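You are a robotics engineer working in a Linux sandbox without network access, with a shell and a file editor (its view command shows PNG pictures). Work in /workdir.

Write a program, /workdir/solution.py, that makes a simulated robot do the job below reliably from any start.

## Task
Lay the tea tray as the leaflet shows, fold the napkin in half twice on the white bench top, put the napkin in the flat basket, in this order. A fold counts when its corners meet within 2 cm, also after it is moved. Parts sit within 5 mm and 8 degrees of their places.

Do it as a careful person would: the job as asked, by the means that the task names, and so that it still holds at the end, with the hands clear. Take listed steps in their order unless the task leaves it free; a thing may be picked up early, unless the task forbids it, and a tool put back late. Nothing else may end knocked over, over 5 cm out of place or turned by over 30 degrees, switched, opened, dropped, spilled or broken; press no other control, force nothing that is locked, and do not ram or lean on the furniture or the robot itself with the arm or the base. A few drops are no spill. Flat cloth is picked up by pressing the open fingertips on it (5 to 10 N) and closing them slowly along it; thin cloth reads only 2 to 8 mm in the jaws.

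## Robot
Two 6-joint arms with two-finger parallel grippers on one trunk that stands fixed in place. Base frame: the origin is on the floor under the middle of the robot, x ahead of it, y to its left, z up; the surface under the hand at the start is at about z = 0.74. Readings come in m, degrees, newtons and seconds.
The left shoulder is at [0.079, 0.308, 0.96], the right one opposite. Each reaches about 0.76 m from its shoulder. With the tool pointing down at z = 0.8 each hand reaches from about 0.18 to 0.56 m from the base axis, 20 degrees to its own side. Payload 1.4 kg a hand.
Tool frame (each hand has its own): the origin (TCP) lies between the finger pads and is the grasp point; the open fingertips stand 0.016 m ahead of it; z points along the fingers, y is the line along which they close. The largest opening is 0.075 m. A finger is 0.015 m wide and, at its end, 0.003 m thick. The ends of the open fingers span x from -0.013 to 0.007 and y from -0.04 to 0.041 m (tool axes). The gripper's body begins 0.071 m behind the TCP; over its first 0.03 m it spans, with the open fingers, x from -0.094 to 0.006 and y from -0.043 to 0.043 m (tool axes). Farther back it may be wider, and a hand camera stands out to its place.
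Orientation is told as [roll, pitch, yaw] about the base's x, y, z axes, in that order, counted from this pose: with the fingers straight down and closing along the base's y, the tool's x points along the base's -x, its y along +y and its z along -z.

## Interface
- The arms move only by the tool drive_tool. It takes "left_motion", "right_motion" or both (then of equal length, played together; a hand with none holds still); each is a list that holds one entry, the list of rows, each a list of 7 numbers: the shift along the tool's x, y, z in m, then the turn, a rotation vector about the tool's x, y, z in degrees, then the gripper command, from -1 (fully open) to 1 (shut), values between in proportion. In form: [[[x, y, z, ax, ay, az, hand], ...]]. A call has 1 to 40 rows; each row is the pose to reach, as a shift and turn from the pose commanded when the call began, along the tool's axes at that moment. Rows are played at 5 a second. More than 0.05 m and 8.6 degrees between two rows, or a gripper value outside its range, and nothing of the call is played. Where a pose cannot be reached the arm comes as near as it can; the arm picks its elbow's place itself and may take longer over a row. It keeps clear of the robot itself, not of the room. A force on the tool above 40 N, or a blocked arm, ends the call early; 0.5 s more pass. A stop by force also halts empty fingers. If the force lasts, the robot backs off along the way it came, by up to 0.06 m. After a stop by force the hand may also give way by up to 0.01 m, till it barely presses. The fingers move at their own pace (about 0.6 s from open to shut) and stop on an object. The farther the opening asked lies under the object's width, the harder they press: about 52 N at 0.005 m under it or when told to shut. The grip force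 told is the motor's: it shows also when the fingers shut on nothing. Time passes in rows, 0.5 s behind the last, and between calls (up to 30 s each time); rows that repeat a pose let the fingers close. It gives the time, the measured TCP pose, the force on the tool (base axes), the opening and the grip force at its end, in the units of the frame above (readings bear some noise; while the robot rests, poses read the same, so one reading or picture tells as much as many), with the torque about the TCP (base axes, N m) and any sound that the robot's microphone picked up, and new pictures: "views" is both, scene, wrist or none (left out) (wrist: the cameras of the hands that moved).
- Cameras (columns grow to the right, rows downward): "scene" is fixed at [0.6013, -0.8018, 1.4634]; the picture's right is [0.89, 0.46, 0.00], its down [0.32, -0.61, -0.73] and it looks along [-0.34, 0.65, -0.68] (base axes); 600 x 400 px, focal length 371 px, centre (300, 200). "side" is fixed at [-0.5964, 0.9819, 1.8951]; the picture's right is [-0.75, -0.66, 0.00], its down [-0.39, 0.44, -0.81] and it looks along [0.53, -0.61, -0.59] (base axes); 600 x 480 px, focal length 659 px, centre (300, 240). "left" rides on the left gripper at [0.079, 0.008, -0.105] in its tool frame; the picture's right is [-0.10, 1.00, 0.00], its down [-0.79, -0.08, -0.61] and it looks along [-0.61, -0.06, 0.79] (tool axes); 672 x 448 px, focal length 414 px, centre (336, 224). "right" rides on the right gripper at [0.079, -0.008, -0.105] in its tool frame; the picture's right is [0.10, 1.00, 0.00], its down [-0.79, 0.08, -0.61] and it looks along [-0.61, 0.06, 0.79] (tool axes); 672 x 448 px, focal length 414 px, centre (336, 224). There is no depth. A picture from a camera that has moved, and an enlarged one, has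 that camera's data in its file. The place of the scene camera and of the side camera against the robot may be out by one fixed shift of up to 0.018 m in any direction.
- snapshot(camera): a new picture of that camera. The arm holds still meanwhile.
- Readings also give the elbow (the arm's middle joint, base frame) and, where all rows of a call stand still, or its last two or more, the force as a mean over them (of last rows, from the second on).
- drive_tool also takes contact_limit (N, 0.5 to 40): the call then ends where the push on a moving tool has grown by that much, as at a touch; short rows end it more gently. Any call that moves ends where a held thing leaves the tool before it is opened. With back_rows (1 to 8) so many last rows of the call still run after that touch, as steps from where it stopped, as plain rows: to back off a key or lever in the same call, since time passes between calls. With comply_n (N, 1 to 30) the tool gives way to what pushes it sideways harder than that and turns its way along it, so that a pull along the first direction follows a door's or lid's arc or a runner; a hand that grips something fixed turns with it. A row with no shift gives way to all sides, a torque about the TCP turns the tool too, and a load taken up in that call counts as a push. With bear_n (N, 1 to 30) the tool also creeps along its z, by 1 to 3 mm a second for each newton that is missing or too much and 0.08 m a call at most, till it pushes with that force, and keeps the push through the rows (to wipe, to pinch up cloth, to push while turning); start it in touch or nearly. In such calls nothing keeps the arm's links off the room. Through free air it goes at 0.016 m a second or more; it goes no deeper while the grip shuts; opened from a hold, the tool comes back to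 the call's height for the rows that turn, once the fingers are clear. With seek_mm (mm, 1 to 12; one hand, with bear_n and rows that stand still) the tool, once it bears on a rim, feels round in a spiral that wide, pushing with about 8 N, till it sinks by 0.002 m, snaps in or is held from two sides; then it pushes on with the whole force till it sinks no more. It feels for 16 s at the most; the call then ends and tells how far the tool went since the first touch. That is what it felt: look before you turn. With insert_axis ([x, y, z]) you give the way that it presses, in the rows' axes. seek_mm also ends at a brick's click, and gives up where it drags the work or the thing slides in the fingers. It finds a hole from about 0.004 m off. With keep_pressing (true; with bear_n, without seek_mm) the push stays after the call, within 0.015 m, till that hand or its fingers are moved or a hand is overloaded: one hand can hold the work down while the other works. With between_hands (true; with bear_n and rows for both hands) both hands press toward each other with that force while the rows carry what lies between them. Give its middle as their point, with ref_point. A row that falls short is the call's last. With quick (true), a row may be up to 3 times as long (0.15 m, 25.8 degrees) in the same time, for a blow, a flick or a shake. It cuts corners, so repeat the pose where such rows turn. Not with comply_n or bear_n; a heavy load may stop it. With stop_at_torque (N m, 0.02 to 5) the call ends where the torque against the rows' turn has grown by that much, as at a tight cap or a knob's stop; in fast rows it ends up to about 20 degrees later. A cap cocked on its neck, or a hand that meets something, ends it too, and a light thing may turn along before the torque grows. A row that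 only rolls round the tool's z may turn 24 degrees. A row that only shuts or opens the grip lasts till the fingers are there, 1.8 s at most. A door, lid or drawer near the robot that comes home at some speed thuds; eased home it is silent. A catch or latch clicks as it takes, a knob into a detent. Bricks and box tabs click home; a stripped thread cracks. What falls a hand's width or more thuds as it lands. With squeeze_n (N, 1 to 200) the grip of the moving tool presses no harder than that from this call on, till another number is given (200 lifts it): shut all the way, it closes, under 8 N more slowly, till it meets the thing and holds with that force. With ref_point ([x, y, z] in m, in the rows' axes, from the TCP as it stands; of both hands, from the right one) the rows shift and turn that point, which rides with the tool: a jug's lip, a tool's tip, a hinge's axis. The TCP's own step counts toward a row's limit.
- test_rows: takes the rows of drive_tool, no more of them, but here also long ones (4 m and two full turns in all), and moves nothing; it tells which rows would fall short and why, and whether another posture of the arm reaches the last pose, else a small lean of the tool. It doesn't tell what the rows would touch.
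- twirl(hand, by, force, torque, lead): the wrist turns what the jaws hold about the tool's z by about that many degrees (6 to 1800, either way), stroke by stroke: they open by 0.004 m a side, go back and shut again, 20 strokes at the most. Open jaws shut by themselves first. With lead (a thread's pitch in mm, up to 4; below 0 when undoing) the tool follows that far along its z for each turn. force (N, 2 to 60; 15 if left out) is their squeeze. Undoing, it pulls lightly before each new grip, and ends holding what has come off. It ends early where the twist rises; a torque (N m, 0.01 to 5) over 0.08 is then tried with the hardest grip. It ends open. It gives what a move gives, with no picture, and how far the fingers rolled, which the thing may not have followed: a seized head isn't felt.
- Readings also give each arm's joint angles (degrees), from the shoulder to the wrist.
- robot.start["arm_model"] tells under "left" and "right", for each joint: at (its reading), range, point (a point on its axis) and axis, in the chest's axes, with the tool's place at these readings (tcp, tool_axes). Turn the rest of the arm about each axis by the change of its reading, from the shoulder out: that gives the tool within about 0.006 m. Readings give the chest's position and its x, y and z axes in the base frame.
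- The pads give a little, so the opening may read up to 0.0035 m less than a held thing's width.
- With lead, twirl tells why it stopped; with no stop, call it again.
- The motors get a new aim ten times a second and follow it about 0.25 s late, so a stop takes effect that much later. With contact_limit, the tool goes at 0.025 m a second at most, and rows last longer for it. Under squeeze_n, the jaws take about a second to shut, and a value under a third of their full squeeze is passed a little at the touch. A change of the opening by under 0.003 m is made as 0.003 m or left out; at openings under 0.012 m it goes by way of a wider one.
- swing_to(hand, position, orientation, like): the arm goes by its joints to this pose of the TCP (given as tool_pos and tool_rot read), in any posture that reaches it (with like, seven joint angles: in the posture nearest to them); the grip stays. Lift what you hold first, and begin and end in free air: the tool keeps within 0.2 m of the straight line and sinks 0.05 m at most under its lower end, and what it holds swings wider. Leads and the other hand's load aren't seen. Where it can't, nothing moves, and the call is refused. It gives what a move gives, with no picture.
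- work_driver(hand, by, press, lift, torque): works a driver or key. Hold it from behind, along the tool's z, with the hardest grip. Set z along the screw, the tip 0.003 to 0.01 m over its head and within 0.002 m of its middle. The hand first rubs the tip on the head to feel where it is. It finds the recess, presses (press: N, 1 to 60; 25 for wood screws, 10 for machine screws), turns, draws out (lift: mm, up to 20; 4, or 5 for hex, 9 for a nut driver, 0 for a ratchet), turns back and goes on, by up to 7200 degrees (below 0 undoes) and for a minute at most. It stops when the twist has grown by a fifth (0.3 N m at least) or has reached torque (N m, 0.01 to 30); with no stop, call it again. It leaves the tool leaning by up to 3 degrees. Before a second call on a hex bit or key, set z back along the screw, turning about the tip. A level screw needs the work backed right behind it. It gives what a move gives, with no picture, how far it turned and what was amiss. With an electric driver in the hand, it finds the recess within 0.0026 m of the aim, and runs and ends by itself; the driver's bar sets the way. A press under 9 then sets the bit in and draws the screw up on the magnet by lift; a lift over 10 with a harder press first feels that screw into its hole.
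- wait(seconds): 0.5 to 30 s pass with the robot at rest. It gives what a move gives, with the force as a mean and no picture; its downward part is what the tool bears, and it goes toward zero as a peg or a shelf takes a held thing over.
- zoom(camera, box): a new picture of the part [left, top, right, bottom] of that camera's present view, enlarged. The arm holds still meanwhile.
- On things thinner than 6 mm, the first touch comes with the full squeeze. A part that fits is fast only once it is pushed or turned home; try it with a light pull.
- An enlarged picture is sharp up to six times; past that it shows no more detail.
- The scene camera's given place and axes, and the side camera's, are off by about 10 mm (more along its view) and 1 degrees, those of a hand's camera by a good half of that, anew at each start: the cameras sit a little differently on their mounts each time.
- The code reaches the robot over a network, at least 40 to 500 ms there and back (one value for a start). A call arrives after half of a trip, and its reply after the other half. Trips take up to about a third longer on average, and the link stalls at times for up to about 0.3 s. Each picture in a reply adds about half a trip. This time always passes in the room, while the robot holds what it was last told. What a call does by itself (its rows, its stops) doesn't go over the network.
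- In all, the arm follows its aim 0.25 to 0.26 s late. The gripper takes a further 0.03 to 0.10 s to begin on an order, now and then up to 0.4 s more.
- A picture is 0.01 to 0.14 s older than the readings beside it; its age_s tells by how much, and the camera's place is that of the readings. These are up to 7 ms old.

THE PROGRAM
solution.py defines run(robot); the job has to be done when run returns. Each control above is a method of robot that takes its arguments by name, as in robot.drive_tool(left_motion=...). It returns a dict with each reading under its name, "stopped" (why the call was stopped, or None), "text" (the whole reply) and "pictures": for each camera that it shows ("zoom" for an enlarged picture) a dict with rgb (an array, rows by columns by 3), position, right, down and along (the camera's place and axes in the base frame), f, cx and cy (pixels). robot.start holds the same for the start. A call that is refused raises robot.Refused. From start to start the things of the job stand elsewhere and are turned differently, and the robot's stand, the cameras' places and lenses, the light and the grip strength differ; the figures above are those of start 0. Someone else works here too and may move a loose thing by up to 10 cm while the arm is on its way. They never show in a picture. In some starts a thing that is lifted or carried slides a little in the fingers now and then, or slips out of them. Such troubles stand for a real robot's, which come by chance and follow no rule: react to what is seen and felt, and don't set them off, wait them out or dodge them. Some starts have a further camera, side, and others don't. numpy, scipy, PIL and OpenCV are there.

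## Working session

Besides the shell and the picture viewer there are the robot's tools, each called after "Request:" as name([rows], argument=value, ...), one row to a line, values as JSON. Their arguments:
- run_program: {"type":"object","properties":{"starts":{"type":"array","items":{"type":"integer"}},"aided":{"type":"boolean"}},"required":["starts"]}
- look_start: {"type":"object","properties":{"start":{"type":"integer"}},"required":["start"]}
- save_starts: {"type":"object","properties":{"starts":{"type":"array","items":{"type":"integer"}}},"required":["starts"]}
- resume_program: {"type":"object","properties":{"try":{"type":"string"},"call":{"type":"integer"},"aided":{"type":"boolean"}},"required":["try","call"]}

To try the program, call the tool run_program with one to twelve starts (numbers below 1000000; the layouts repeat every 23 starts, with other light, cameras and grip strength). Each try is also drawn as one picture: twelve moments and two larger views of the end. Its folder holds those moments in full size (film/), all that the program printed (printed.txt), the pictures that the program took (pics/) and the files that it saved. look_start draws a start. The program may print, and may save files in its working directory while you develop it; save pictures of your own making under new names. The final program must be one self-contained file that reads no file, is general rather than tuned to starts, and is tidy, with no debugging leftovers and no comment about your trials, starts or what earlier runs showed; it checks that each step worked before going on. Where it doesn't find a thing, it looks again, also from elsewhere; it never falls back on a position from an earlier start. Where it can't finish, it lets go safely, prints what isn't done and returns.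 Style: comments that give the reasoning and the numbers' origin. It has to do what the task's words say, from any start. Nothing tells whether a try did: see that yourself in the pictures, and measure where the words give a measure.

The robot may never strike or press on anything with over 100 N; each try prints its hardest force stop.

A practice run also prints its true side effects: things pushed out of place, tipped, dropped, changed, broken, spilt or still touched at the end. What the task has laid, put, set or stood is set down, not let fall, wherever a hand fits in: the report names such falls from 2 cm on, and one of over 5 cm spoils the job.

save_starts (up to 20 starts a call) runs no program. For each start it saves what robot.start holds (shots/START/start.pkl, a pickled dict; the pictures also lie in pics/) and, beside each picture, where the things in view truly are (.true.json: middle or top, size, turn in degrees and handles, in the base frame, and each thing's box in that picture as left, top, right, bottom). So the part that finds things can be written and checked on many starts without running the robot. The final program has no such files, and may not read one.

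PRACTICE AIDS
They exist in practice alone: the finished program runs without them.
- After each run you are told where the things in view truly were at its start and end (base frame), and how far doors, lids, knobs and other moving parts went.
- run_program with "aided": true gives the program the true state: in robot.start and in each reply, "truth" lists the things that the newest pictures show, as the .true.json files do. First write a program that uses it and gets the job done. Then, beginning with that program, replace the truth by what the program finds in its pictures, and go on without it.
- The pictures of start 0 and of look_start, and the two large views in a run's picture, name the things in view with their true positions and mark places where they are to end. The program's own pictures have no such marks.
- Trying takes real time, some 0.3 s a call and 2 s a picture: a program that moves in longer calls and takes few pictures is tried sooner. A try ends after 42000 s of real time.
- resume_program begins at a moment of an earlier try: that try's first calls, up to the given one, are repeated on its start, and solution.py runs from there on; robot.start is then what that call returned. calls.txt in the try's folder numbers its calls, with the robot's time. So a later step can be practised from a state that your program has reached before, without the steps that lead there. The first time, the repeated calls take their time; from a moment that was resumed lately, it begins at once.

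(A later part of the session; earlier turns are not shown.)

```bash
cd /workdir; cat src/70_tray.py
```

```text
# ---------------------------------------------------------------- laying the tray

# Where a part belongs: on a ring of the tray, or at `offset` from the foot of its `host`, the teapot.
# `turned` parts must also face the way the tray does. It waits `hover` above that and is let go at `drop`.
Seat = namedtuple('Seat', 'ring turned host offset hover drop', defaults=(0, False, None, 0, 0.028, 0.0))
TEAPOT_SEAT = Seat(0, turned=True)
Hold = namedtuple('Hold', 'cost axes')
Hop = namedtuple('Hop', 'cost arm pick_axes spot put_axes')

YAWS = rad(np.arange(0, 360, 15))
TILTS = (0, 8, 16, 24, 32, 40, 46, 52, 58, 64)
# Seen at a slant, an error in height shows as one in place; so a part is seated by a steep hand.
STEEP_TILTS = TILTS[:4]
HOVER = 0.065
CARRY_STEP = 0.022
# How far a part may sit off in the fingers (ahead, sideways, up): the jaws centre it, but it can swing between them.
IN_HAND = np.array([0.004, 0.001, 0.004, 0.02, 0.06, 0.05])


def seat_pose(room, part, seat):
    """The part as it is to stand in the end."""
    place = seat.host.place + seat.offset if seat.host else room.tray.ring(seat.ring)
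    return Part(part.kind, place, room.tray.axes if seat.turned else about_z(part.yaw))


def grip_place(part, axes):
    return part.at(part.kind.grip.height * UP) - part.kind.grip.ahead * axes[:, 2]


def open_for(part, margin=0.012):
    return min(FULL_GAP, part.kind.grip.width + 2 * margin)


def holds(room, arm, part, pose, tilts, gap, near=(), rise=0.0):
    """The ways in which an arm can hold a part at a pose and `rise` above it, by tilt and yaw in the part's frame."""
    kept = room.parts
    room.parts = room.others(part) + [pose]
    clearance = room.gauge(arm, [pose, *near], alone=True)
    room.parts = kept
    found = {}
    for tilt, (index, yaw) in product(tilts, enumerate(YAWS)):
        axes = hand_axes(pose.yaw + yaw, rad(tilt))
        place = grip_place(pose, axes)
        there = arm.solve(place, axes)
        before = None if there is None else arm.solve(place - HOVER * axes[:, 2], axes, there)
        if before is None or rise and arm.solve(place + rise * UP, axes, there) is None:
            continue
        space = min(clearance(q, gap) for q in (there, (there + before) / 2, before))
        if space > 0.003:
            slack = min(np.minimum(q - arm.low, arm.high - q).min() for q in (there, before))
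            found[tilt, index] = Hold(tilt / 30 + 150 * max(0, 0.016 - space) + 8 * max(0, 0.25 - slack)
                                      + 2 * max(0, EASY_ELBOW - arm.elbow(there)) + 0.15 * abs(there[5]), axes)
    return found


def best_hop(room, arm, part, picks, spot, tilts, turned, near=()):
    """The best way to take the part to a spot with one of these holds, or None."""
    puts = holds(room, arm, part, spot, sorted({tilt for tilt, _ in picks} & set(tilts)), open_for(part, 0.005), near, 0.05)
    hops = [Hop(pick.cost + put.cost + 0.1 * abs(turn_of(put.axes @ pick.axes.T)[2]), arm, pick.axes, spot, put.axes)
            for (tilt, yaw), pick in picks.items() for (put_tilt, put_yaw), put in puts.items()
            if tilt == put_tilt and (yaw == put_yaw or not turned)]
    return min(hops, key=lambda hop: hop.cost, default=None)


def free_spots(room, part, arm):
    """Places on the bench where a part can wait for the left hand, the handiest first."""
    spots = np.insert(grid_over([0.29, -0.16], [0.54, 0.6], 0.03).reshape(-1, 2), 2, BENCH, axis=1)
    space = np.min([np.linalg.norm((spots - other.place)[:, :2], axis=1) - other.kind.shape.radius
                    for other in room.others(part)]
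                   + [(abs(thing.local(spots)[:, :2]) - half).max(axis=1)
                      for thing, half in ((room.tray, TRAY_HALF), (room.basket, BASKET_HALF))], axis=0) - part.kind.shape.radius
    carry = np.linalg.norm(spots - part.place, axis=1)
    reach = np.array([[one.bearing(spot)[1] for one in (room.body.left, arm)] for spot in spots])
    cost = carry + 6 * np.maximum(reach - [0.42, 0.52], 0).sum(axis=1) + 10 * np.maximum(0.08 - space, 0)
    return [spots[i] for i in np.argsort(cost) if space[i] > 0.03 and carry[i] > 0.05]


def plan_hop(room, part, seat):
    """The next move of a part (None if there is none), and whether it ends in the seat or only on the way there."""
    if off_tray(room, part.place):
        part.place = at_height(part.place, BENCH)
    # At the low knob of the lid, a greater tilt than 46 degrees brings the hand's camera down to the bench.
    tilts = [tilt for tilt in TILTS if tilt <= 46 or part.kind is not LID]
    picks = {arm: holds(room, arm, part, part, tilts, open_for(part), hosts(room, seat)) for arm in room.body.arms}
    goal = seat_pose(room, part, seat)
    hops = [best_hop(room, arm, part, picks[arm], goal, STEEP_TILTS, seat.turned, hosts(room, seat)) for arm in picks]
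    hops = [hop for hop in hops if hop]
    if hops and min(hop.cost for hop in hops) < 4.5:
        return min(hops, key=lambda hop: hop.cost), True
    for arm in sorted(picks, key=lambda arm: min((hold.cost for hold in picks[arm].values()), default=np.inf)):
        for place in free_spots(room, part, arm)[:24:4] if picks[arm] else ():
            hop = best_hop(room, arm, part, picks[arm], Part(part.kind, place, about_z(part.yaw)), TILTS, False)
            if hop:
                return hop, False
    return (hops[0], True) if hops else (None, False)


def hosts(room, seat):
    """The parts that something in this seat rests on."""
    return [part for part in room.parts if seat.host and part.kind in (TEAPOT, STRAINER)
            and apart(part.place, seat.host.place) < 0.01]


def glide(room, arm, place, axes, step=0.015, **options):
    """Move the hand in a straight line."""
    track = straight(arm, arm.goal, place, axes)
    if track is None:
        raise Trouble(f'the {arm.side} arm does not reach that far')
    room.follow(arm, track, step, **options)


def set_jaws(room, arm, gap, **options):
    room.body.play({arm: [arm.goal] * 2}, {arm: gap}, **options)


def as_seen(room, part):
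    """What shows of a part, and the parts that may hide it: on the teapot just its top, which nothing hides."""
    if part.place[2] < TRAY_FLOOR + 0.015:
        return part, room.others(part)
    return Part(FLANGE if part.kind is STRAINER else part.kind, part.place, part.axes), []


def look_at(room, view, part, shift, height):
    """Correct a standing part's place by a fresh picture; False if it is not about there."""
    shown, others = as_seen(room, part)
    seen = shown.fitted(view, standing(part.kind, shift, height), others, reach=shift)
    if seen.score < 0.7:
        found = search_parts(part.kind, view, part.place - 0.045, part.place + 0.045, part.place[2], others)
        seen = max(found + [seen], key=lambda one: one.score)
    trace('look', part.kind.name, round(seen.score, 2), ((seen.place - part.place) * 1e3).round(1))
    # Seen from low down, the lid's dome mirrors the bench, and half of its outline is lost.
    if seen.score < (0.3 if part.kind is LID else 0.5):
        return False
    if part.kind is TIN:
        seen.axes = part.axes
        room.label_known &= apart(seen.place, part.place) < 0.012
        room.note_label(seen, view, others)
    part.become(seen)
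    return True


def find_again(room, part):
    """Look for a part: where it should be, then round that place, then all over the bench and the tray."""
    room.unknown = 0.08
    try:
        near = looks_at(room, part.middle, (0, 45, -45), 5, 0.3)
        views = list(islice(near, 1))
        if views and look_at(room, views[0], part, 0.012, 0.004):
            return
        room.label_known &= part.kind is not TIN
        levels = (*WORK_AREA, BENCH), (room.tray.place - 0.16, room.tray.place + 0.16, TRAY_FLOOR)
        for looks in (None, OVERVIEW[:4], OVERVIEW[4:]):
            views += looks_everywhere(room, looks) if looks else near
            found = [one for level in levels for one in agreed_parts(part.kind, views, *level, room.others(part))]
            if found and max(one.score for one in found) > 0.55:
                part.become(max(found, key=lambda one: one.score))
                return
    finally:
        room.unknown = 0.0
    raise Trouble(f'the {part.kind.name} is not to be seen')


def find_label(room, tin):
    """Look at the tin from its sides till an edge of the label is seen."""
    if not room.label_known:
        for view in looks_at(room, tin.middle, (60, -60, 0, 100, -100), 20, 0.24):
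            seek_label(room, tin, view)
            if room.label_known:
                break


def pick_up(room, part, hop):
    """Take a part and lift it a little; False if it turns out to stand elsewhere."""
    arm, axes, gap, planned = hop.arm, hop.pick_axes, open_for(part), part.place
    room.park(room.body.other(arm))
    hover = arm.solve(grip_place(part, axes) - HOVER * axes[:, 2], axes)
    if hover is None or not room.go(arm, hover, gap, [part]):
        raise Trouble(f'no clear way to the {part.kind.name}')
    if not look_at(room, room.body.look(arm), part, 0.012, 0.004):
        raise Trouble(f'the {part.kind.name} is not where it was')
    if apart(part.place, planned) > 0.025:
        return False
    glide(room, arm, grip_place(part, axes) - 0.035 * axes[:, 2], axes)
    room.body.settle([arm], 0.0015, 2)
    planned = part.place
    if not look_at(room, room.body.look(arm), part, 0.006, 0.003) or apart(part.place, planned) > 0.01:
        raise Trouble(f'the {part.kind.name} is not where it was')
    glide(room, arm, grip_place(part, axes), axes, 0.006)
    room.body.settle([arm], 0.001, 3)
    set_jaws(room, arm, 0.0, squeeze_n=part.kind.grip.squeeze)
    place, axes = arm.pose()
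    trace('grip', part.kind.name, arm.gap, ((place - grip_place(part, axes)) * 1e3).round(1))
    # The jaws have drawn the part to their middle.
    part.place = part.place + axes[:, 1] * (axes[:, 1] @ (place - grip_place(part, axes)))
    arm.load, arm.held = part, ((part.place - place) @ axes, axes.T @ part.axes)
    arm.way_back = hop._replace(spot=copy(part), put_axes=hop.pick_axes)
    check_grip(arm)
    room.follow(arm, lifted(arm, arm.goal, place[2] + Seat().hover), 0.012)
    # Unless the command makes up for it, the load drags the hand down by as much as half of that height.
    room.body.settle([arm], 0.003, 3)
    return True


def check_grip(arm):
    """The pads give by up to 3.5 mm, so the opening reads that much under the width."""
    if not -0.007 < arm.gap - arm.load.kind.grip.width < 0.003:
        raise Trouble(f'the {arm.load.kind.name} is not in the fingers')


def carried(arm, q=None):
    place, axes = arm.pose(q)
    return Part(arm.load.kind, place + axes @ arm.held[0], axes @ arm.held[1])


def look_at_load(room, arm):
    """Measure how the part sits in the fingers, as it may have slid or swung; gives the picture."""
    check_grip(arm)
    view, expected, (place, axes) = room.body.look(arm), carried(arm), arm.pose()
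    leeway = IN_HAND * [1, 1, 1, 1, 1, 1 if expected.kind is TEAPOT else 0.02]
    frame = about_z(heading(axes[:, 1]) - np.pi / 2)

    def fitted(swing, slide):
        swung = turn(rad(swing) * frame[:, 1])
        guess = Part(expected.kind, place + swung @ (expected.place + slide * UP - place), swung @ expected.axes)
        return guess.fitted(view, leeway, reach=0.005, frame=frame)
    # From above, a leaning part looks much like an upright one; so another guess must fit clearly better.
    seen = fitted(0, 0)
    for poor, swings, slides in ((0.7, [0], (-0.008, 0.008, -0.016)), (0.48, (25, -25, 50, -50), (0, -0.012))):
        if seen.score < poor:
            other = max((fitted(*guess) for guess in product(swings, slides)), key=lambda one: one.score)
            seen = other if other.score > seen.score + 0.15 else seen
    trace('load', round(seen.score, 2), ((seen.place - expected.place) * 1e3).round(1),
          np.degrees(turn_of(seen.axes @ expected.axes.T)).round(1))
    if seen.score > 0.45:
        if seen.kind is TIN:
            room.note_label(seen, view)
        place, axes = arm.pose(view.q)
        arm.held = (seen.place - place) @ axes, axes.T @ seen.axes
    arm.load.become(carried(arm))
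    return view


def hand_for(arm, place, axes, yaw=None):
    """The tool pose, near these axes, that has the held part upright at a place (and facing `yaw`)."""
    axes = arm.upright(axes)
    if yaw is not None:
        axes = about_z(wrapped(yaw - heading(axes @ arm.held[1][:, 0]))) @ axes
    return place - axes @ arm.held[0], axes


def check_swing(arm, axes):
    """The room round a planned hold allows the hand to make up for about 12 degrees."""
    if np.linalg.norm(turn_of(arm.upright(axes) @ axes.T)) > rad(12):
        raise Trouble(f'the {arm.load.kind.name} has swung in the fingers')


def seat_in(room, view, part, seat):
    """Where this picture shows the seat, which takes the arm's remaining error out; None if it does not tell."""
    if seat.host:
        covers = [Part(FLANGE, other.place) for other in hosts(room, seat) if other.kind is STRAINER and other is not part]
        seen = seat.host.fitted(view, standing(TEAPOT, 0.005, 0.0015), [part, *covers], reach=0.005)
        trace('host', round(seen.score, 2), ((seen.place - seat.host.place) * 1e3).round(1))
        return seen.place + seat.offset if seen.score > 0.3 else None
    for shown in (view.without(room.parts, 1), view):
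        with suppress(Trouble):
            seen = room.tray.sight(shown, np.array([0.005, 0.005, 0.0015, 0.005, 0.005, 0.008])).seen
            place = view.place + view.axes @ seen.axes.T @ (room.tray.local(room.tray.ring(seat.ring)) - seen.place)
            trace('ring', ((place - room.tray.ring(seat.ring)) * 1e3).round(1), '' if shown is not view else 'bare')
            # Parts that hide the rings can mislead the fit; it then misses the known height too.
            if abs(place[2] - TRAY_FLOOR) < 0.008:
                return place
    trace('ring unseen')
    return None


def put_down(room, part, hop, seat, wary=False):
    """Carry the held part low over the bench to a spot, or to its seat, and set it down there.

    If `wary`, it gives up on a seat that does not show within the arm's own error, 7 mm, of where it should be.
    """
    arm, place, axes = hop.arm, hop.spot.place, hop.put_axes
    yaw = hop.spot.yaw if seat and seat.turned else None
    hover, drop = (seat.hover, seat.drop) if seat else (Seat().hover, 0.0)
    look_at_load(room, arm)
    check_swing(arm, axes)
    # Till it has seen a ring the arm may be 8 mm off, so it first makes for the side that has the most room.
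    sides = [0] + [0.008 * flat(way) for way in YAWS[::3] if seat and not seat.host]
    goals = [arm.solve(*hand_for(arm, place + side + hover * UP, axes, yaw)) for side in sides]
    goal = max((goal for goal in goals if goal is not None), key=partial(room.gauge(arm), gap=arm.gap), default=None)
    track = None if goal is None else room.route(arm, goal, arm.gap)
    if not track:
        raise Trouble(f'no clear way for the {part.kind.name}')
    room.follow(arm, track, CARRY_STEP)
    # Over a seat the hand looks, comes nearer, and looks again.
    for height in (hover - 0.007 if seat.host else 0.010,) * 2 if seat else (0.010,):
        view = look_at_load(room, arm)
        check_swing(arm, axes)
        seen = seat and seat_in(room, view, part, seat)
        place = place if seen is None else seen
        glide(room, arm, *hand_for(arm, place + height * UP, axes, yaw))
        room.body.settle([arm], 0.0008, 3)
    if seat and (wary or seat.host) and place is hop.spot.place or wary and apart(place, hop.spot.place) > 0.007:
        raise Trouble(f'the place of the {part.kind.name} is not where it was')
    trace('before', ((carried(arm).place - place) * 1e3).round(1))
    # The joints' friction leads the hand astray on the way down, so it is set right once more just short of the end.
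    glide(room, arm, *hand_for(arm, place + (drop + 0.004) * UP, axes, yaw), 0.005)
    room.body.settle([arm], 0.0008, 2)
    glide(room, arm, *hand_for(arm, place + drop * UP, axes, yaw), 0.004)
    trace('down', ((carried(arm).place - place) * 1e3).round(1), arm.force)
    release(room, arm, hop.spot.place[2])


def release(room, arm, level):
    """Open the fingers a little and draw them off the part, which then stands on that level."""
    part, (place, axes) = arm.load, arm.pose(arm.goal)
    part.become(Part(part.kind, at_height(carried(arm).place, level), about_z(carried(arm).yaw)))
    set_jaws(room, arm, open_for(part, 0.005))
    arm.load = None
    glide(room, arm, place - HOVER * axes[:, 2], axes)


def sits_right(room, part, seat, views, share):
    """Whether the first of these pictures that shows part and seat has it within a share of the task's tolerance."""
    view = goal = None
    for view in views:
        goal = seat_in(room, view, part, seat)
        if goal is not None:
            break
    if goal is None:
        if not view or sum(not off_tray(room, other.place) for other in room.parts) < 5:
            raise Trouble(f'the place of the {part.kind.name} is not to be seen')
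        # A full tray hides its rings. Then the arm's own error, up to 7 mm, comes on top of the tolerance.
        goal, share = seat_pose(room, part, seat).place, share + 1.4
    shown, others = as_seen(room, part)

    def fitted(lean):
        leeway = np.array([0.005, 0.005, 0.001, lean, lean, 0.1 if part.kind is TEAPOT else 1e-3])
        return Part(shown.kind, goal, part.axes).fitted(view, leeway, others, reach=0.005)
    seen = fitted(0.04 if seat.host else 1e-3)
    if seen.score < 0.4:
        trace('CHECK', part.kind.name, round(seen.score, 2))
        raise Trouble(f'the {part.kind.name} is not in its place')
    part.become(Part(part.kind, seat_pose(room, part, seat).place + seen.place - goal, about_z(seen.yaw)))
    if part.kind is TIN:
        room.label_known = False
        seek_label(room, part, view)
        find_label(room, part)
    # A cup leans by about 9 degrees where its narrow foot has come down on the ring; the fit tells two thirds of that.
    leaning, scale = (fitted(0.1), 1.5) if part.kind is CUP else (seen, 1.0)
    off, lean = apart(seen.place, goal), scale * np.degrees(np.arccos(min(1.0, leaning.axes[2, 2])))
    # The tin leans by about 7 degrees where its edge has come down on the ring; an upright tin then fits the picture badly.
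    lean = 7 if part.kind is TIN and seen.score < 0.76 else lean
    askew = abs(np.degrees(wrapped(part.yaw - room.tray.yaw))) * seat.turned
    trace('CHECK', part.kind.name, round(seen.score, 2), ((seen.place - goal) * 1e3).round(1), round(lean, 1), round(askew, 1))
    # The task allows 5 mm and 8 degrees. The teapot's neck centres what lies level in it.
    return max(off / 0.005, lean / 8, askew / 8) < (0.9 if seat.host else share)


def way_down(room, arm):
    """A hop that stands the load upright, however it now sits in the fingers: where it came from, or else on a free spot."""
    back, clearance = arm.way_back, room.gauge(arm, alone=True)
    for place, yaw in product([back.spot.place] + free_spots(room, arm.load, arm)[:24:4], sorted(wrapped(YAWS), key=abs)):
        tool_place, axes = hand_for(arm, place, about_z(yaw) @ back.put_axes)
        postures = [arm.solve(tool_place + by, axes) for by in (0, Seat().hover * UP, -HOVER * axes[:, 2])]
        if all(q is not None for q in postures) and clearance(postures[0], open_for(arm.load, 0.005)) > 0.002:
            return back._replace(spot=Part(arm.load.kind, place), put_axes=axes)
    raise Trouble(f'there is no place to stand the {arm.load.kind.name} on')


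def put_back(room, arm):
    """Stand a held part somewhere safe or, failing that, set it down where it is."""
    try:
        check_grip(arm)
        put_down(room, arm.load, way_down(room, arm), None)
    except Trouble:
        if arm.load:
            foot, (place, axes) = carried(arm).place, arm.pose()
            level = TRAY_FLOOR if (abs(room.tray.local(foot)[:2]) < TRAY_HALF).all() else BENCH
            with suppress(Trouble):
                if arm.gap > 0.5 * arm.load.kind.grip.width:
                    glide(room, arm, place - (foot[2] - level) * UP, axes, 0.005, contact_limit=18)
            release(room, arm, level)


def back_off(room):
    """After trouble: set down what is still held, and draw both hands up."""
    for arm in room.body.arms:
        room.body.renew_aim(arm)
        if arm.load:
            put_back(room, arm)
        room.follow(arm, lifted(arm, arm.goal, BENCH + 0.13), 0.02)


def draw_near(room, part):
    """Hook the shut fingers over the lid's knob and draw it toward the robot.

    With its camera to one side the hand can lean farther, and so reach farther, than it can for a grip.
    """
    arm = min(room.body.arms, key=lambda arm: arm.bearing(part.place)[1])
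    way, clearance = arm.bearing(part.place)[0], room.gauge(arm, [part], alone=True, touching=True)
    # With the fingertips here, the lower finger's back rests on the knob's far edge, 10 mm from its end.
    hook = 0.017 * flat(way) + 0.025 * UP
    for lean, spin in product((58, 62, 66, 70), (90, -90)) if part.kind is LID else ():
        pinch = Pinch(arm, part.place + hook, way, rad(lean), 0.0, rad(spin))
        q = pinch.posture()
        if q is not None and arm.elbow(q) > TIGHT_ELBOW and clearance(q, 0.0) > 0.002:
            break
    else:
        raise Trouble(f'no hand can get hold of the {part.kind.name}')
    room.park(room.body.other(arm))
    hover(room, pinch.backed(0.06), 0.04)
    room.body.settle([arm], 0.002, 2)
    if not look_at(room, room.body.look(arm), part, 0.012, 0.004):
        raise Trouble('the lid is not where it was')
    pinch = pinch._replace(tips=part.place + hook)
    change_jaws(room, [pinch.backed(0.04).shifted(0.012 * UP)], 0.0)
    move(room, [raised([pinch], 0.012)], 0.008)
    room.body.settle([arm], 0.0015, 3)
    move(room, [[pinch]], 0.004)
    move(room, [[pinch]], rows=5, pushes={arm: np.linspace(0.5, 2.5, 5)})
    trace('hook', lean, (arm.tips() - pinch.tips) * 1e3, arm.force, np.degrees(arm.q[2]))
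    move(room, [[pinch.shifted(-0.06 * flat(way))]], 0.005, pushes={arm: 2.5})
    trace('drawn', (arm.tips() - arm.pinch.tips) * 1e3, arm.force)
    move(room, [[arm.pinch]], rows=5, pushes={arm: np.linspace(2, 0, 5)})
    move(room, [raised([arm.pinch], 0.03)], 0.008)
    part.place = part.place - 0.055 * flat(way)


def close_looks(room, part):
    return looks_at(room, part.middle, (0, 50, -50), 0, 0.24)


def check_seat(room, part, seat, share):
    """See that a part is still in its seat, or bring it back with what it holds."""
    inside = [other for other in room.others(part) if apart(other.place, part.place) < 0.01]
    room.parts = [other for other in room.parts if other not in inside]
    try:
        with suppress(Trouble):
            if sits_right(room, part, seat, close_looks(room, part), share):
                return
        bring(room, part, seat, 2)
    finally:
        for other in inside:
            other.place = at_height(part.place, other.place[2])
        room.parts += inside


def bring(room, part, seat, seatings=0):
    """Move a part to its seat, hop by hop, till a picture shows it sitting right; less is asked after more seatings."""
    troubles, lost, views = 0, False, []
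    for _ in range(14):
        try:
            if lost:
                back_off(room)
                was_moved(room, room.tray)
                find_again(room, part)
                if seat.host and part.place[2] < TRAY_RIM:
                    check_seat(room, seat.host, TEAPOT_SEAT, 1.0)
            lost = False
            if views or np.linalg.norm(part.place - seat_pose(room, part, seat).place) < 0.012:
                seatings += 1
                if sits_right(room, part, seat, chain(views, close_looks(room, part)), min(0.55 + 0.12 * seatings, 0.9)):
                    return
            if part.kind is TIN:
                find_label(room, part)
            hop, final = plan_hop(room, part, seat)
            if not hop:
                draw_near(room, part)
                lost = True
                continue
            trace('HOP', part.kind.name, hop.arm.side, final, round(hop.cost, 1), hop.spot.place.round(3),
                  [(int(np.degrees(heading(a[:, 1]))) - 90, int(np.degrees(np.arccos(-a[2, 2])) + .5)) for a in (hop.pick_axes, hop.put_axes)])
            views = []
            if pick_up(room, part, hop):
                # The seat may have been moved, unless the tray has just been looked at after trouble.
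                put_down(room, part, hop, seat if final else None, final and not troubles)
                views = [room.body.look(hop.arm)] if final else []
        except Trouble as trouble:
            print(f'Trying again: {trouble}.')
            troubles, lost, views = troubles + 1, True, []
            if troubles > 5:
                break
    raise Trouble(f'the {part.kind.name} could not be put in its place')


def lay_tray(room):
    """The leaflet's steps: teapot, strainer, lid, tin, and the three cups."""
    teapot, tin, *cups, lid, strainer = room.parts
    bring(room, teapot, TEAPOT_SEAT)
    # The flange (35 mm up) rests on the neck (66 mm); the fingertips reach 8 mm below it.
    bring(room, strainer, Seat(host=teapot, offset=0.031 * UP, hover=0.046, drop=0.009))
    # The lid's rim (6 mm up) rests on the flange's top (36.5 mm).
    bring(room, lid, Seat(host=teapot, offset=strainer.place - teapot.place + 0.0305 * UP, hover=0.02))
    # The cups go from the left to the right, so that none has to be carried over another.
    cups.sort(key=lambda cup: -cup.place[1])
    rings = sorted((2, 3, 4), key=lambda ring: -room.tray.ring(ring)[1])
    rest = [(tin, Seat(1, turned=True)), *zip(cups, map(Seat, rings))]
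    for part, seat in rest:
        bring(room, part, seat)
    # A later part may have nudged an earlier one. On the full tray the pictures are some 2 mm less sure,
    # and 5 mm at the teapot, whose rim the lid covers.
    trace('FINAL')
    check_seat(room, teapot, TEAPOT_SEAT, 2.0)
    for part, seat in rest[:-1]:
        check_seat(room, part, seat, 1.3)
```

```bash
cd /workdir; cat src/50_room.py; cat t173.py; cat t174.py
```

```text
# ---------------------------------------------------------------- keeping clear

def finger_balls():
    """Balls (x, y, z, radius) that fill one finger, in the tool frame with y from its inner face."""
    balls = []
    for z in (0.014, 0.008, 0.001, -0.008, -0.019, -0.032, -0.047, -0.062):
        radius = np.interp(z, [-0.07, -0.051, -0.013, 0.016], [0.026, 0.021, 0.007, 0.003]) / 2
        far = np.interp(z, [-0.065, -0.033, 0.001, 0.016], [-0.09, -0.048, -0.018, -0.0054])
        count = int((0.006 - far) / max(2.5 * radius, 0.008)) + 1
        balls += [(x, radius, z, radius) for x in np.linspace(far + radius, 0.006 - radius, count)]
    return np.array(balls)


FINGER_BALLS = finger_balls()
OPEN_FINGERS = np.vstack([(FINGER_BALLS + [0, FULL_GAP / 2, 0, 0]) * [1, side, 1, 1] for side in (1, -1)])
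# The gripper's body, the wrist behind it (0.044 off the TCP) and the camera's rod, with some room to spare.
HAND_BALLS = np.array([(x, y, -0.09, 0.022) for x in (-0.076, -0.044, -0.012) for y in (-0.028, 0, 0.028)]
                      + [(-0.044, 0, z, 0.04) for z in (-0.125, -0.16, -0.2)]
                      + [(x, 0, -0.116, 0.012) for x in (0.005, 0.025, 0.045, 0.065)])
# The slab that carries the shoulders, as the robot's own reach test bounds it.
SLAB_FRONT, SLAB_TOP, SLAB_HALF = 0.15, 0.85, 0.52
# From the camera toward the middle of what the fingers leave free of its picture (tool axes).
SIGHT_LINE = np.array([-0.454, 0.0, 0.891])
RISES = (0, 0.008, 0.016, 0.028, 0.042, 0.06, 0.085, 0.12, 0.16)


def arm_balls(arm, q, gap):
    """Balls that fill the arm from its elbow on: (centres, radii), the fingers' first."""
    place, axes, joints = arm.true_chain(q)
    finger = FINGER_BALLS + [0, gap / 2, 0, 0]
    camera = np.r_[arm.mount - 0.009 * arm.mount_axes[:, 2], 0.017]
    hand = np.vstack([finger, finger * [1, -1, 1, 1], HAND_BALLS, camera])
    motor = joints[5] + 0.065 * unit(cross(cross(axes[:, 2], joints[4] - joints[5]), axes[:, 2])) + 0.03 * -axes[:, 2]
    links = np.vstack([motor, np.linspace(joints[3], joints[2], 6), np.linspace(joints[2], joints[1], 6)[1:4]])
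    return np.vstack([place + hand[:, :3] @ axes.T, links]), np.r_[hand[:, 3], np.full(len(links), 0.045)]


def rim_points(landmark, half, top):
    """Points along the top of a landmark's rectangular rim."""
    t = np.linspace(-1, 1, 60)
    square = np.vstack([np.c_[t, 0 * t + side][:, ::way] for side in (-1, 1) for way in (-1, 1)])
    return np.c_[landmark.place[:2] + square * half @ landmark.axes[:2, :2].T, np.full(len(square), top)]


class Room:
    """What is known to stand on the bench, and the ways round it."""

    def __init__(self, body):
        self.body, self.parts = body, []
        self.tray = self.basket = None
        self.leaflet = Leaflet([0.63, 0.0, BENCH], 0.0, 1.0)
        self.unknown = 0.08        # up to this height anything may stand, till the parts are found
        self.label_known = False   # whether the tin's turn has been read off an edge of its label
        self.cloth = None          # the napkin's outline as it was last seen
        self.napkin = None         # a frame in the middle of where the napkin should be now

    def others(self, part):
        return [other for other in self.parts if other is not part]

    def note_label(self, tin, view, others=()):
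        self.label_known |= read_label(tin, view, others, guess=not self.label_known)

    def gauge(self, arm, near=(), alone=False, touching=False, margin=0.0):
        """A function that tells the least distance of the arm (posture, opening) from everything.

        The parts in `near` are being worked on and may come 8 mm closer; the others count as `margin` larger.
        `alone` leaves the other arm out, and `touching` lets the fingers come down on the bench.
        """
        others = [part for part in self.parts if part not in near and part is not arm.load]
        skins = [[part.at(part.kind.shape.skin) for part in parts] for parts in (near, others)]
        # A load may slide down in the fingers on its way, so it counts the rims as higher.
        rims = [rim_points(thing, half, top + 0.008 * bool(arm.load)) for thing, half, top
                in ((self.tray, TRAY_HALF, TRAY_RIM), (self.basket, BASKET_HALF, BASKET_RIM)) if thing]
        trees = [(cKDTree(np.vstack(points)), allowance) for points, allowance in zip(skins + [rims], (0.008, -margin, 0.0)) if points]
        other = self.body.other(arm)
        other_centres, other_radii = arm_balls(other, other.goal, other.jaws)
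        fingers, ground = 2 * len(FINGER_BALLS), BENCH + self.unknown
        load = arm.load and arm.held[0] + arm.load.kind.shape.skin[::3] @ arm.held[1].T

        def clearance(q, gap):
            centres, radii = arm_balls(arm, q, gap)
            distances = [] if alone else [(cdist(centres, other_centres) - radii[:, None] - other_radii).min() - 0.01]
            centres, radii = centres[:-3], radii[:-3]
            distances.append((centres[fingers:, 2] - radii[fingers:]).min() - ground)
            distances += [] if touching else [centres[:, 2].min() - ground + 0.012]
            if load is not None:
                place, axes = arm.pose(q)
                centres, radii = np.vstack([centres, place + load @ axes.T]), np.r_[radii, np.zeros(len(load))]
            for gaps in (from_trunk(centres), self.leaflet.distance(centres),
                         *(tree.query(centres, distance_upper_bound=0.1)[0] + more for tree, more in trees)):
                distances.append((gaps - radii).min())
            # The robot refuses to bring the camera or the open fingers near its trunk, and goes by its readings in that.
            place, axes = arm.chain(q)[:2]
            guarded = np.vstack([OPEN_FINGERS, np.r_[MOUNTS[arm.side][0], 0.006]])
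            return min(*distances, (from_trunk(place + guarded[:, :3] @ axes.T) - guarded[:, 3]).min() - 0.02)
        return clearance

    def route(self, arm, goal, gap, near=()):
        """Postures from where the arm is to `goal` that keep clear, or None.

        A part may slip from the fingers, so it stays upright and as low as it can: each 25 mm
        above its lower end counts as much as going the way once more.
        """
        clearance = self.gauge(arm, near)
        ends = [(arm.pose(q)[0], clearance(q, gap) - 0.002) for q in (arm.goal, goal)]

        def clear(q):
            # 15 mm all round, or what the two ends leave while the hand is near them.
            return q is not None and clearance(q, gap) > min(
                0.015, *(space + 0.1 * apart(arm.pose(q)[0], end) for end, space in ends))
        best, least = None, np.inf
        for bow in (0, 0.04, -0.04, 0.08, -0.08, 0.13, -0.13, 0.2, -0.2):
            stations = sweep(arm, arm.goal, goal, bow)
            places = np.array([place for place, _, _ in stations])
            steps = np.linalg.norm(np.gradient(places, axis=0), axis=1) + 1e-3
            rises, cost = [], steps.sum()
            for step, (place, axes, seed) in zip(steps, stations):
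                if cost < least:
                    rises.append(next((rise for rise in RISES if clear(drawn_in(arm, place + rise * UP, axes, seed))), np.inf))
                    cost += step * rises[-1] / (0.025 if arm.load else 0.2)
            if cost < least:
                track = over_rises(arm, stations, rises, goal)
                if track and all(map(clear, track)):
                    best, least = track, cost
        return best

    def follow(self, arm, track, step=0.04, gap=None, **options):
        """Move through postures in free air."""
        if not self.body.play({arm: paced(arm, track, step)}, None if gap is None else {arm: gap}, **options):
            self.body.renew_aim(arm)
            raise Trouble(f'the {arm.side} arm was stopped on its way')

    def go(self, arm, goal, gap=FULL_GAP, near=()):
        """Take the empty hand to a posture; False if there is no clear way."""
        track = self.route(arm, goal, max(gap, arm.jaws), near)
        if track:
            self.follow(arm, track, gap=gap)
        return bool(track)

    def park(self, arm):
        """Take the hand up and out to its own side."""
        goal = arm.solve(np.array([0.22, 0.55 * arm.sign, 1.02]), hand_axes(0.9 * arm.sign, 0.3))
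        if abs(goal - arm.goal).max() < 0.2 or self.go(arm, goal):
            return
        # From a tight place it may rise straight up with less room than a way needs.
        clearance, up = self.gauge(arm, touching=True), lifted(arm, arm.goal, 0.97)
        if min(clearance(q, arm.jaws) for q in up) > min(0.0, clearance(arm.goal, arm.jaws)) - 0.003:
            self.follow(arm, up, 0.02)
        if not self.go(arm, goal):
            raise Trouble(f'no way to take the {arm.side} arm aside')

    def peer(self, arm, spot, yaw, tilt, distance):
        """A picture of a spot, from as near to this direction (degrees) and distance as can be, or None."""
        clearance = self.gauge(arm)
        options = product((0, 15, -15, 35, -35), (0, 8, -8, 16, 26, 36), (1, 0.88, 1.12, 0.76, 1.3))
        for swing, lean, share in sorted(options, key=lambda o: abs(o[0]) / 2 + abs(o[1]) + 60 * abs(o[2] - 1)):
            axes = hand_axes(rad(yaw + swing), rad(tilt + lean))
            goal = arm.solve(spot - axes @ (share * distance * SIGHT_LINE + arm.mount), axes)
            try:
                if goal is not None and arm.elbow(goal) > EASY_ELBOW and clearance(goal, FULL_GAP) > 0.02 and self.go(arm, goal):
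                    return self.body.look(arm)
            except Trouble:
                break
        return None


def from_trunk(points):
    """Distance of points from the slab and the two shoulder posts on it."""
    x, y, z = points.T
    beyond = np.maximum(np.c_[x - SLAB_FRONT, abs(y) - SLAB_HALF, z - SLAB_TOP], 0)
    return np.minimum(np.linalg.norm(beyond, axis=1), np.maximum(np.hypot(x - 0.06, abs(y) - 0.3) - 0.06, z - 1.02))


def drawn_in(arm, place, axes, seed):
    """The posture for a pose; where reach runs out, the hand draws back toward the shoulder. None if that fails."""
    there = arm.pose(seed)
    if np.allclose(there[0], place, atol=1e-4) and np.allclose(there[1], axes, atol=1e-3):
        return seed
    back = -flat(arm.bearing(place)[0])
    postures = (arm.solve(place + by * back, axes, seed) for by in (0, 0.008, 0.02, 0.04, 0.07, 0.11))
    return next((q for q in postures if q is not None and arm.elbow(q) > min(arm.elbow(seed), EASY_ELBOW) - 0.03), None)


def lifted(arm, q, z):
    """Postures that raise the TCP to a height, as far as it will go."""
    (place, axes), track = arm.pose(q), [q]
    for height in np.linspace(place[2], z, int((z - place[2]) / 0.015) + 2)[1:] if z > place[2] + 0.002 else ():
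        higher = drawn_in(arm, at_height(place, height), axes, track[-1])
        track += [] if higher is None else [higher]
    return track


def sweep(arm, start, end, bow):
    """Stations (place, axes, posture near it) on the joints' way, bowed aside in a half ellipse that deep."""
    p, far = arm.pose(start)[0], arm.pose(end)[0]
    aside = flat(heading(far - p) + np.pi / 2)
    count = int(max((np.linalg.norm(far - p) + 2 * abs(bow)) / 0.02, abs(end - start).max() / 0.12)) + 3
    stations = []
    for angle in np.linspace(0, np.pi, count):
        q = start + (end - start) * (angle / np.pi + (1 - np.cos(angle)) / 2) / 2
        place, axes = arm.pose(q)
        if arm.load:
            place, axes = at_height(place, min(p[2], far[2])), arm.upright(axes)
        stations.append((place + bow * np.sin(angle) * aside, axes, q))
    return stations


def over_rises(arm, stations, rises, goal):
    """A track, in steps of 0.06 rad at most, that passes each station and its neighbours that high up, or None."""
    index = np.arange(len(rises))
    heights = np.array([place[2] for place, _, _ in stations]) + rises
    heights[[0, -1]] = np.maximum(heights[[0, -1]], [arm.pose(q)[0][2] for q in (arm.goal, goal)])
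    if arm.load or max(rises) > 0:
        heights = (heights - 0.025 * np.maximum(abs(index - index[:, None]) - 1, 0)).max(axis=1)
    corners = [drawn_in(arm, at_height(place, z), axes, seed) for (place, axes, seed), z in zip(stations, heights)]
    if any(q is None for q in corners):
        return None
    return filled(lifted(arm, arm.goal, heights[0]) + corners[1:-1] + lifted(arm, goal, heights[-1])[::-1], 0.06)


from off import *
import time
L=loadlog('053_start331'); room=room_of(L)
for a in room.body.arms: a.read(L['start']); a.goal=a.q.copy()
room.tray,room.basket=Tray(.319,.146,rad(-95)),Basket(.32,-.442,rad(-91)); room.leaflet=Leaflet([.69,-.15,BENCH],0.,1.)
rng=np.random.default_rng(0)
for k in range(8):
    P=lambda K,x,y,z=BENCH:Part(K,np.array([x,y,z])+np.r_[rng.normal(0,.003,2),0],np.eye(3))
    pot=Part(TEAPOT,room.tray.ring(0),room.tray.axes); st=P(STRAINER,.48,-.414)
    room.parts=[pot,P(TIN,.436,.324),P(CUP,.615,.332),P(CUP,.578,-.316),P(CUP,.478,-.533),P(LID,.579,-.586),st]
    for a in room.body.arms: a.load=None; a.goal=a.solve(np.array([0.22,0.55*a.sign,1.02]),hand_axes(0.9*a.sign,0.3))
    hop,final=plan_hop(room,st,Seat(host=pot,offset=.031*UP,hover=.046,drop=.009)); arm=hop.arm
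    place,axes=grip_place(st,hop.pick_axes),hop.pick_axes; q=arm.solve(place,axes); arm.load,arm.held=st,((st.place-place)@axes,axes.T@st.axes)
    arm.goal=arm.q=lifted(arm,q,place[2]+.028)[-1]
    goal=arm.solve(*hand_for(arm,hop.spot.place+.028*UP,hop.put_axes)); t=time.time(); tr=goal is not None and room.route(arm,goal,.058); g=room.gauge(arm)
    print(arm.side,final,round(hop.cost,1),hop.spot.place.round(3),[(int(np.degrees(heading(a[:,1])))-90,int(np.degrees(np.arccos(-a[2,2]))+.5)) for a in (hop.pick_axes,hop.put_axes)],'route',bool(tr),'ends %.0f %.0f'%(g(arm.goal,.058)*1e3,g(goal,.058)*1e3),np.degrees(arm.goal).round(),np.degrees(goal).round(),round(time.time()-t,1),flush=True)
# replay of a stripped try from its saved pictures
from off import *
import sys,json,pickle
from PIL import Image
n=sys.argv[1]; files=[f for f in sorted(glob.glob(f'runs/055_start{n}/pics/*.png')) if '/000_' not in f]
lib.trace=lambda *a:print(*[np.round(x,3) if isinstance(x,(np.ndarray,float)) else x for x in a],flush=True)
start=pickle.load(open(f'shots/{n}/start.pkl','rb')); B=Body(type('R',(),{'start':start})); room=Room(B)
def play(tracks,gaps=None,*a,**k):
    for arm,t in tracks.items():
        arm.q=arm.goal=t[-1]
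        if gaps: arm.jaws=np.ravel(gaps[arm])[-1]; arm.gap=arm.jaws or W[0]
    return True
W=[0.058]
def look(arm):
    f=files.pop(0)
    if arm.side not in f: raise SystemExit('out of step at '+f)
    v=View(dict(json.load(open(f[:-3]+'json')),rgb=np.array(Image.open(f).convert('RGB'))),arm); d=np.degrees(abs(v.q-arm.q).max())
    if d>6: print('off',f[-13:],round(d))
    return v
B.play,B.look,B.renew_aim,B.settle=play,look,lambda a:0,lambda *a:0
survey(room); print('next',files[0]); print([(p.kind.name,p.place.round(3).tolist(),round(p.score,2)) for p in room.parts]); print(room.leaflet.place,room.leaflet.half,room.tray.place,room.basket.place)
pickle.dump(dict(cal={a.side:(a.offset,a.shift,a.mount,a.mount_axes,a.white) for a in B.arms},marks=[(*t.place[:2],t.yaw) for t in (room.tray,room.basket)],leaflet=room.leaflet,parts=[(p.kind.name,p.place,p.axes) for p in room.parts]),open(f'v/room{n}.pkl','wb'))
```

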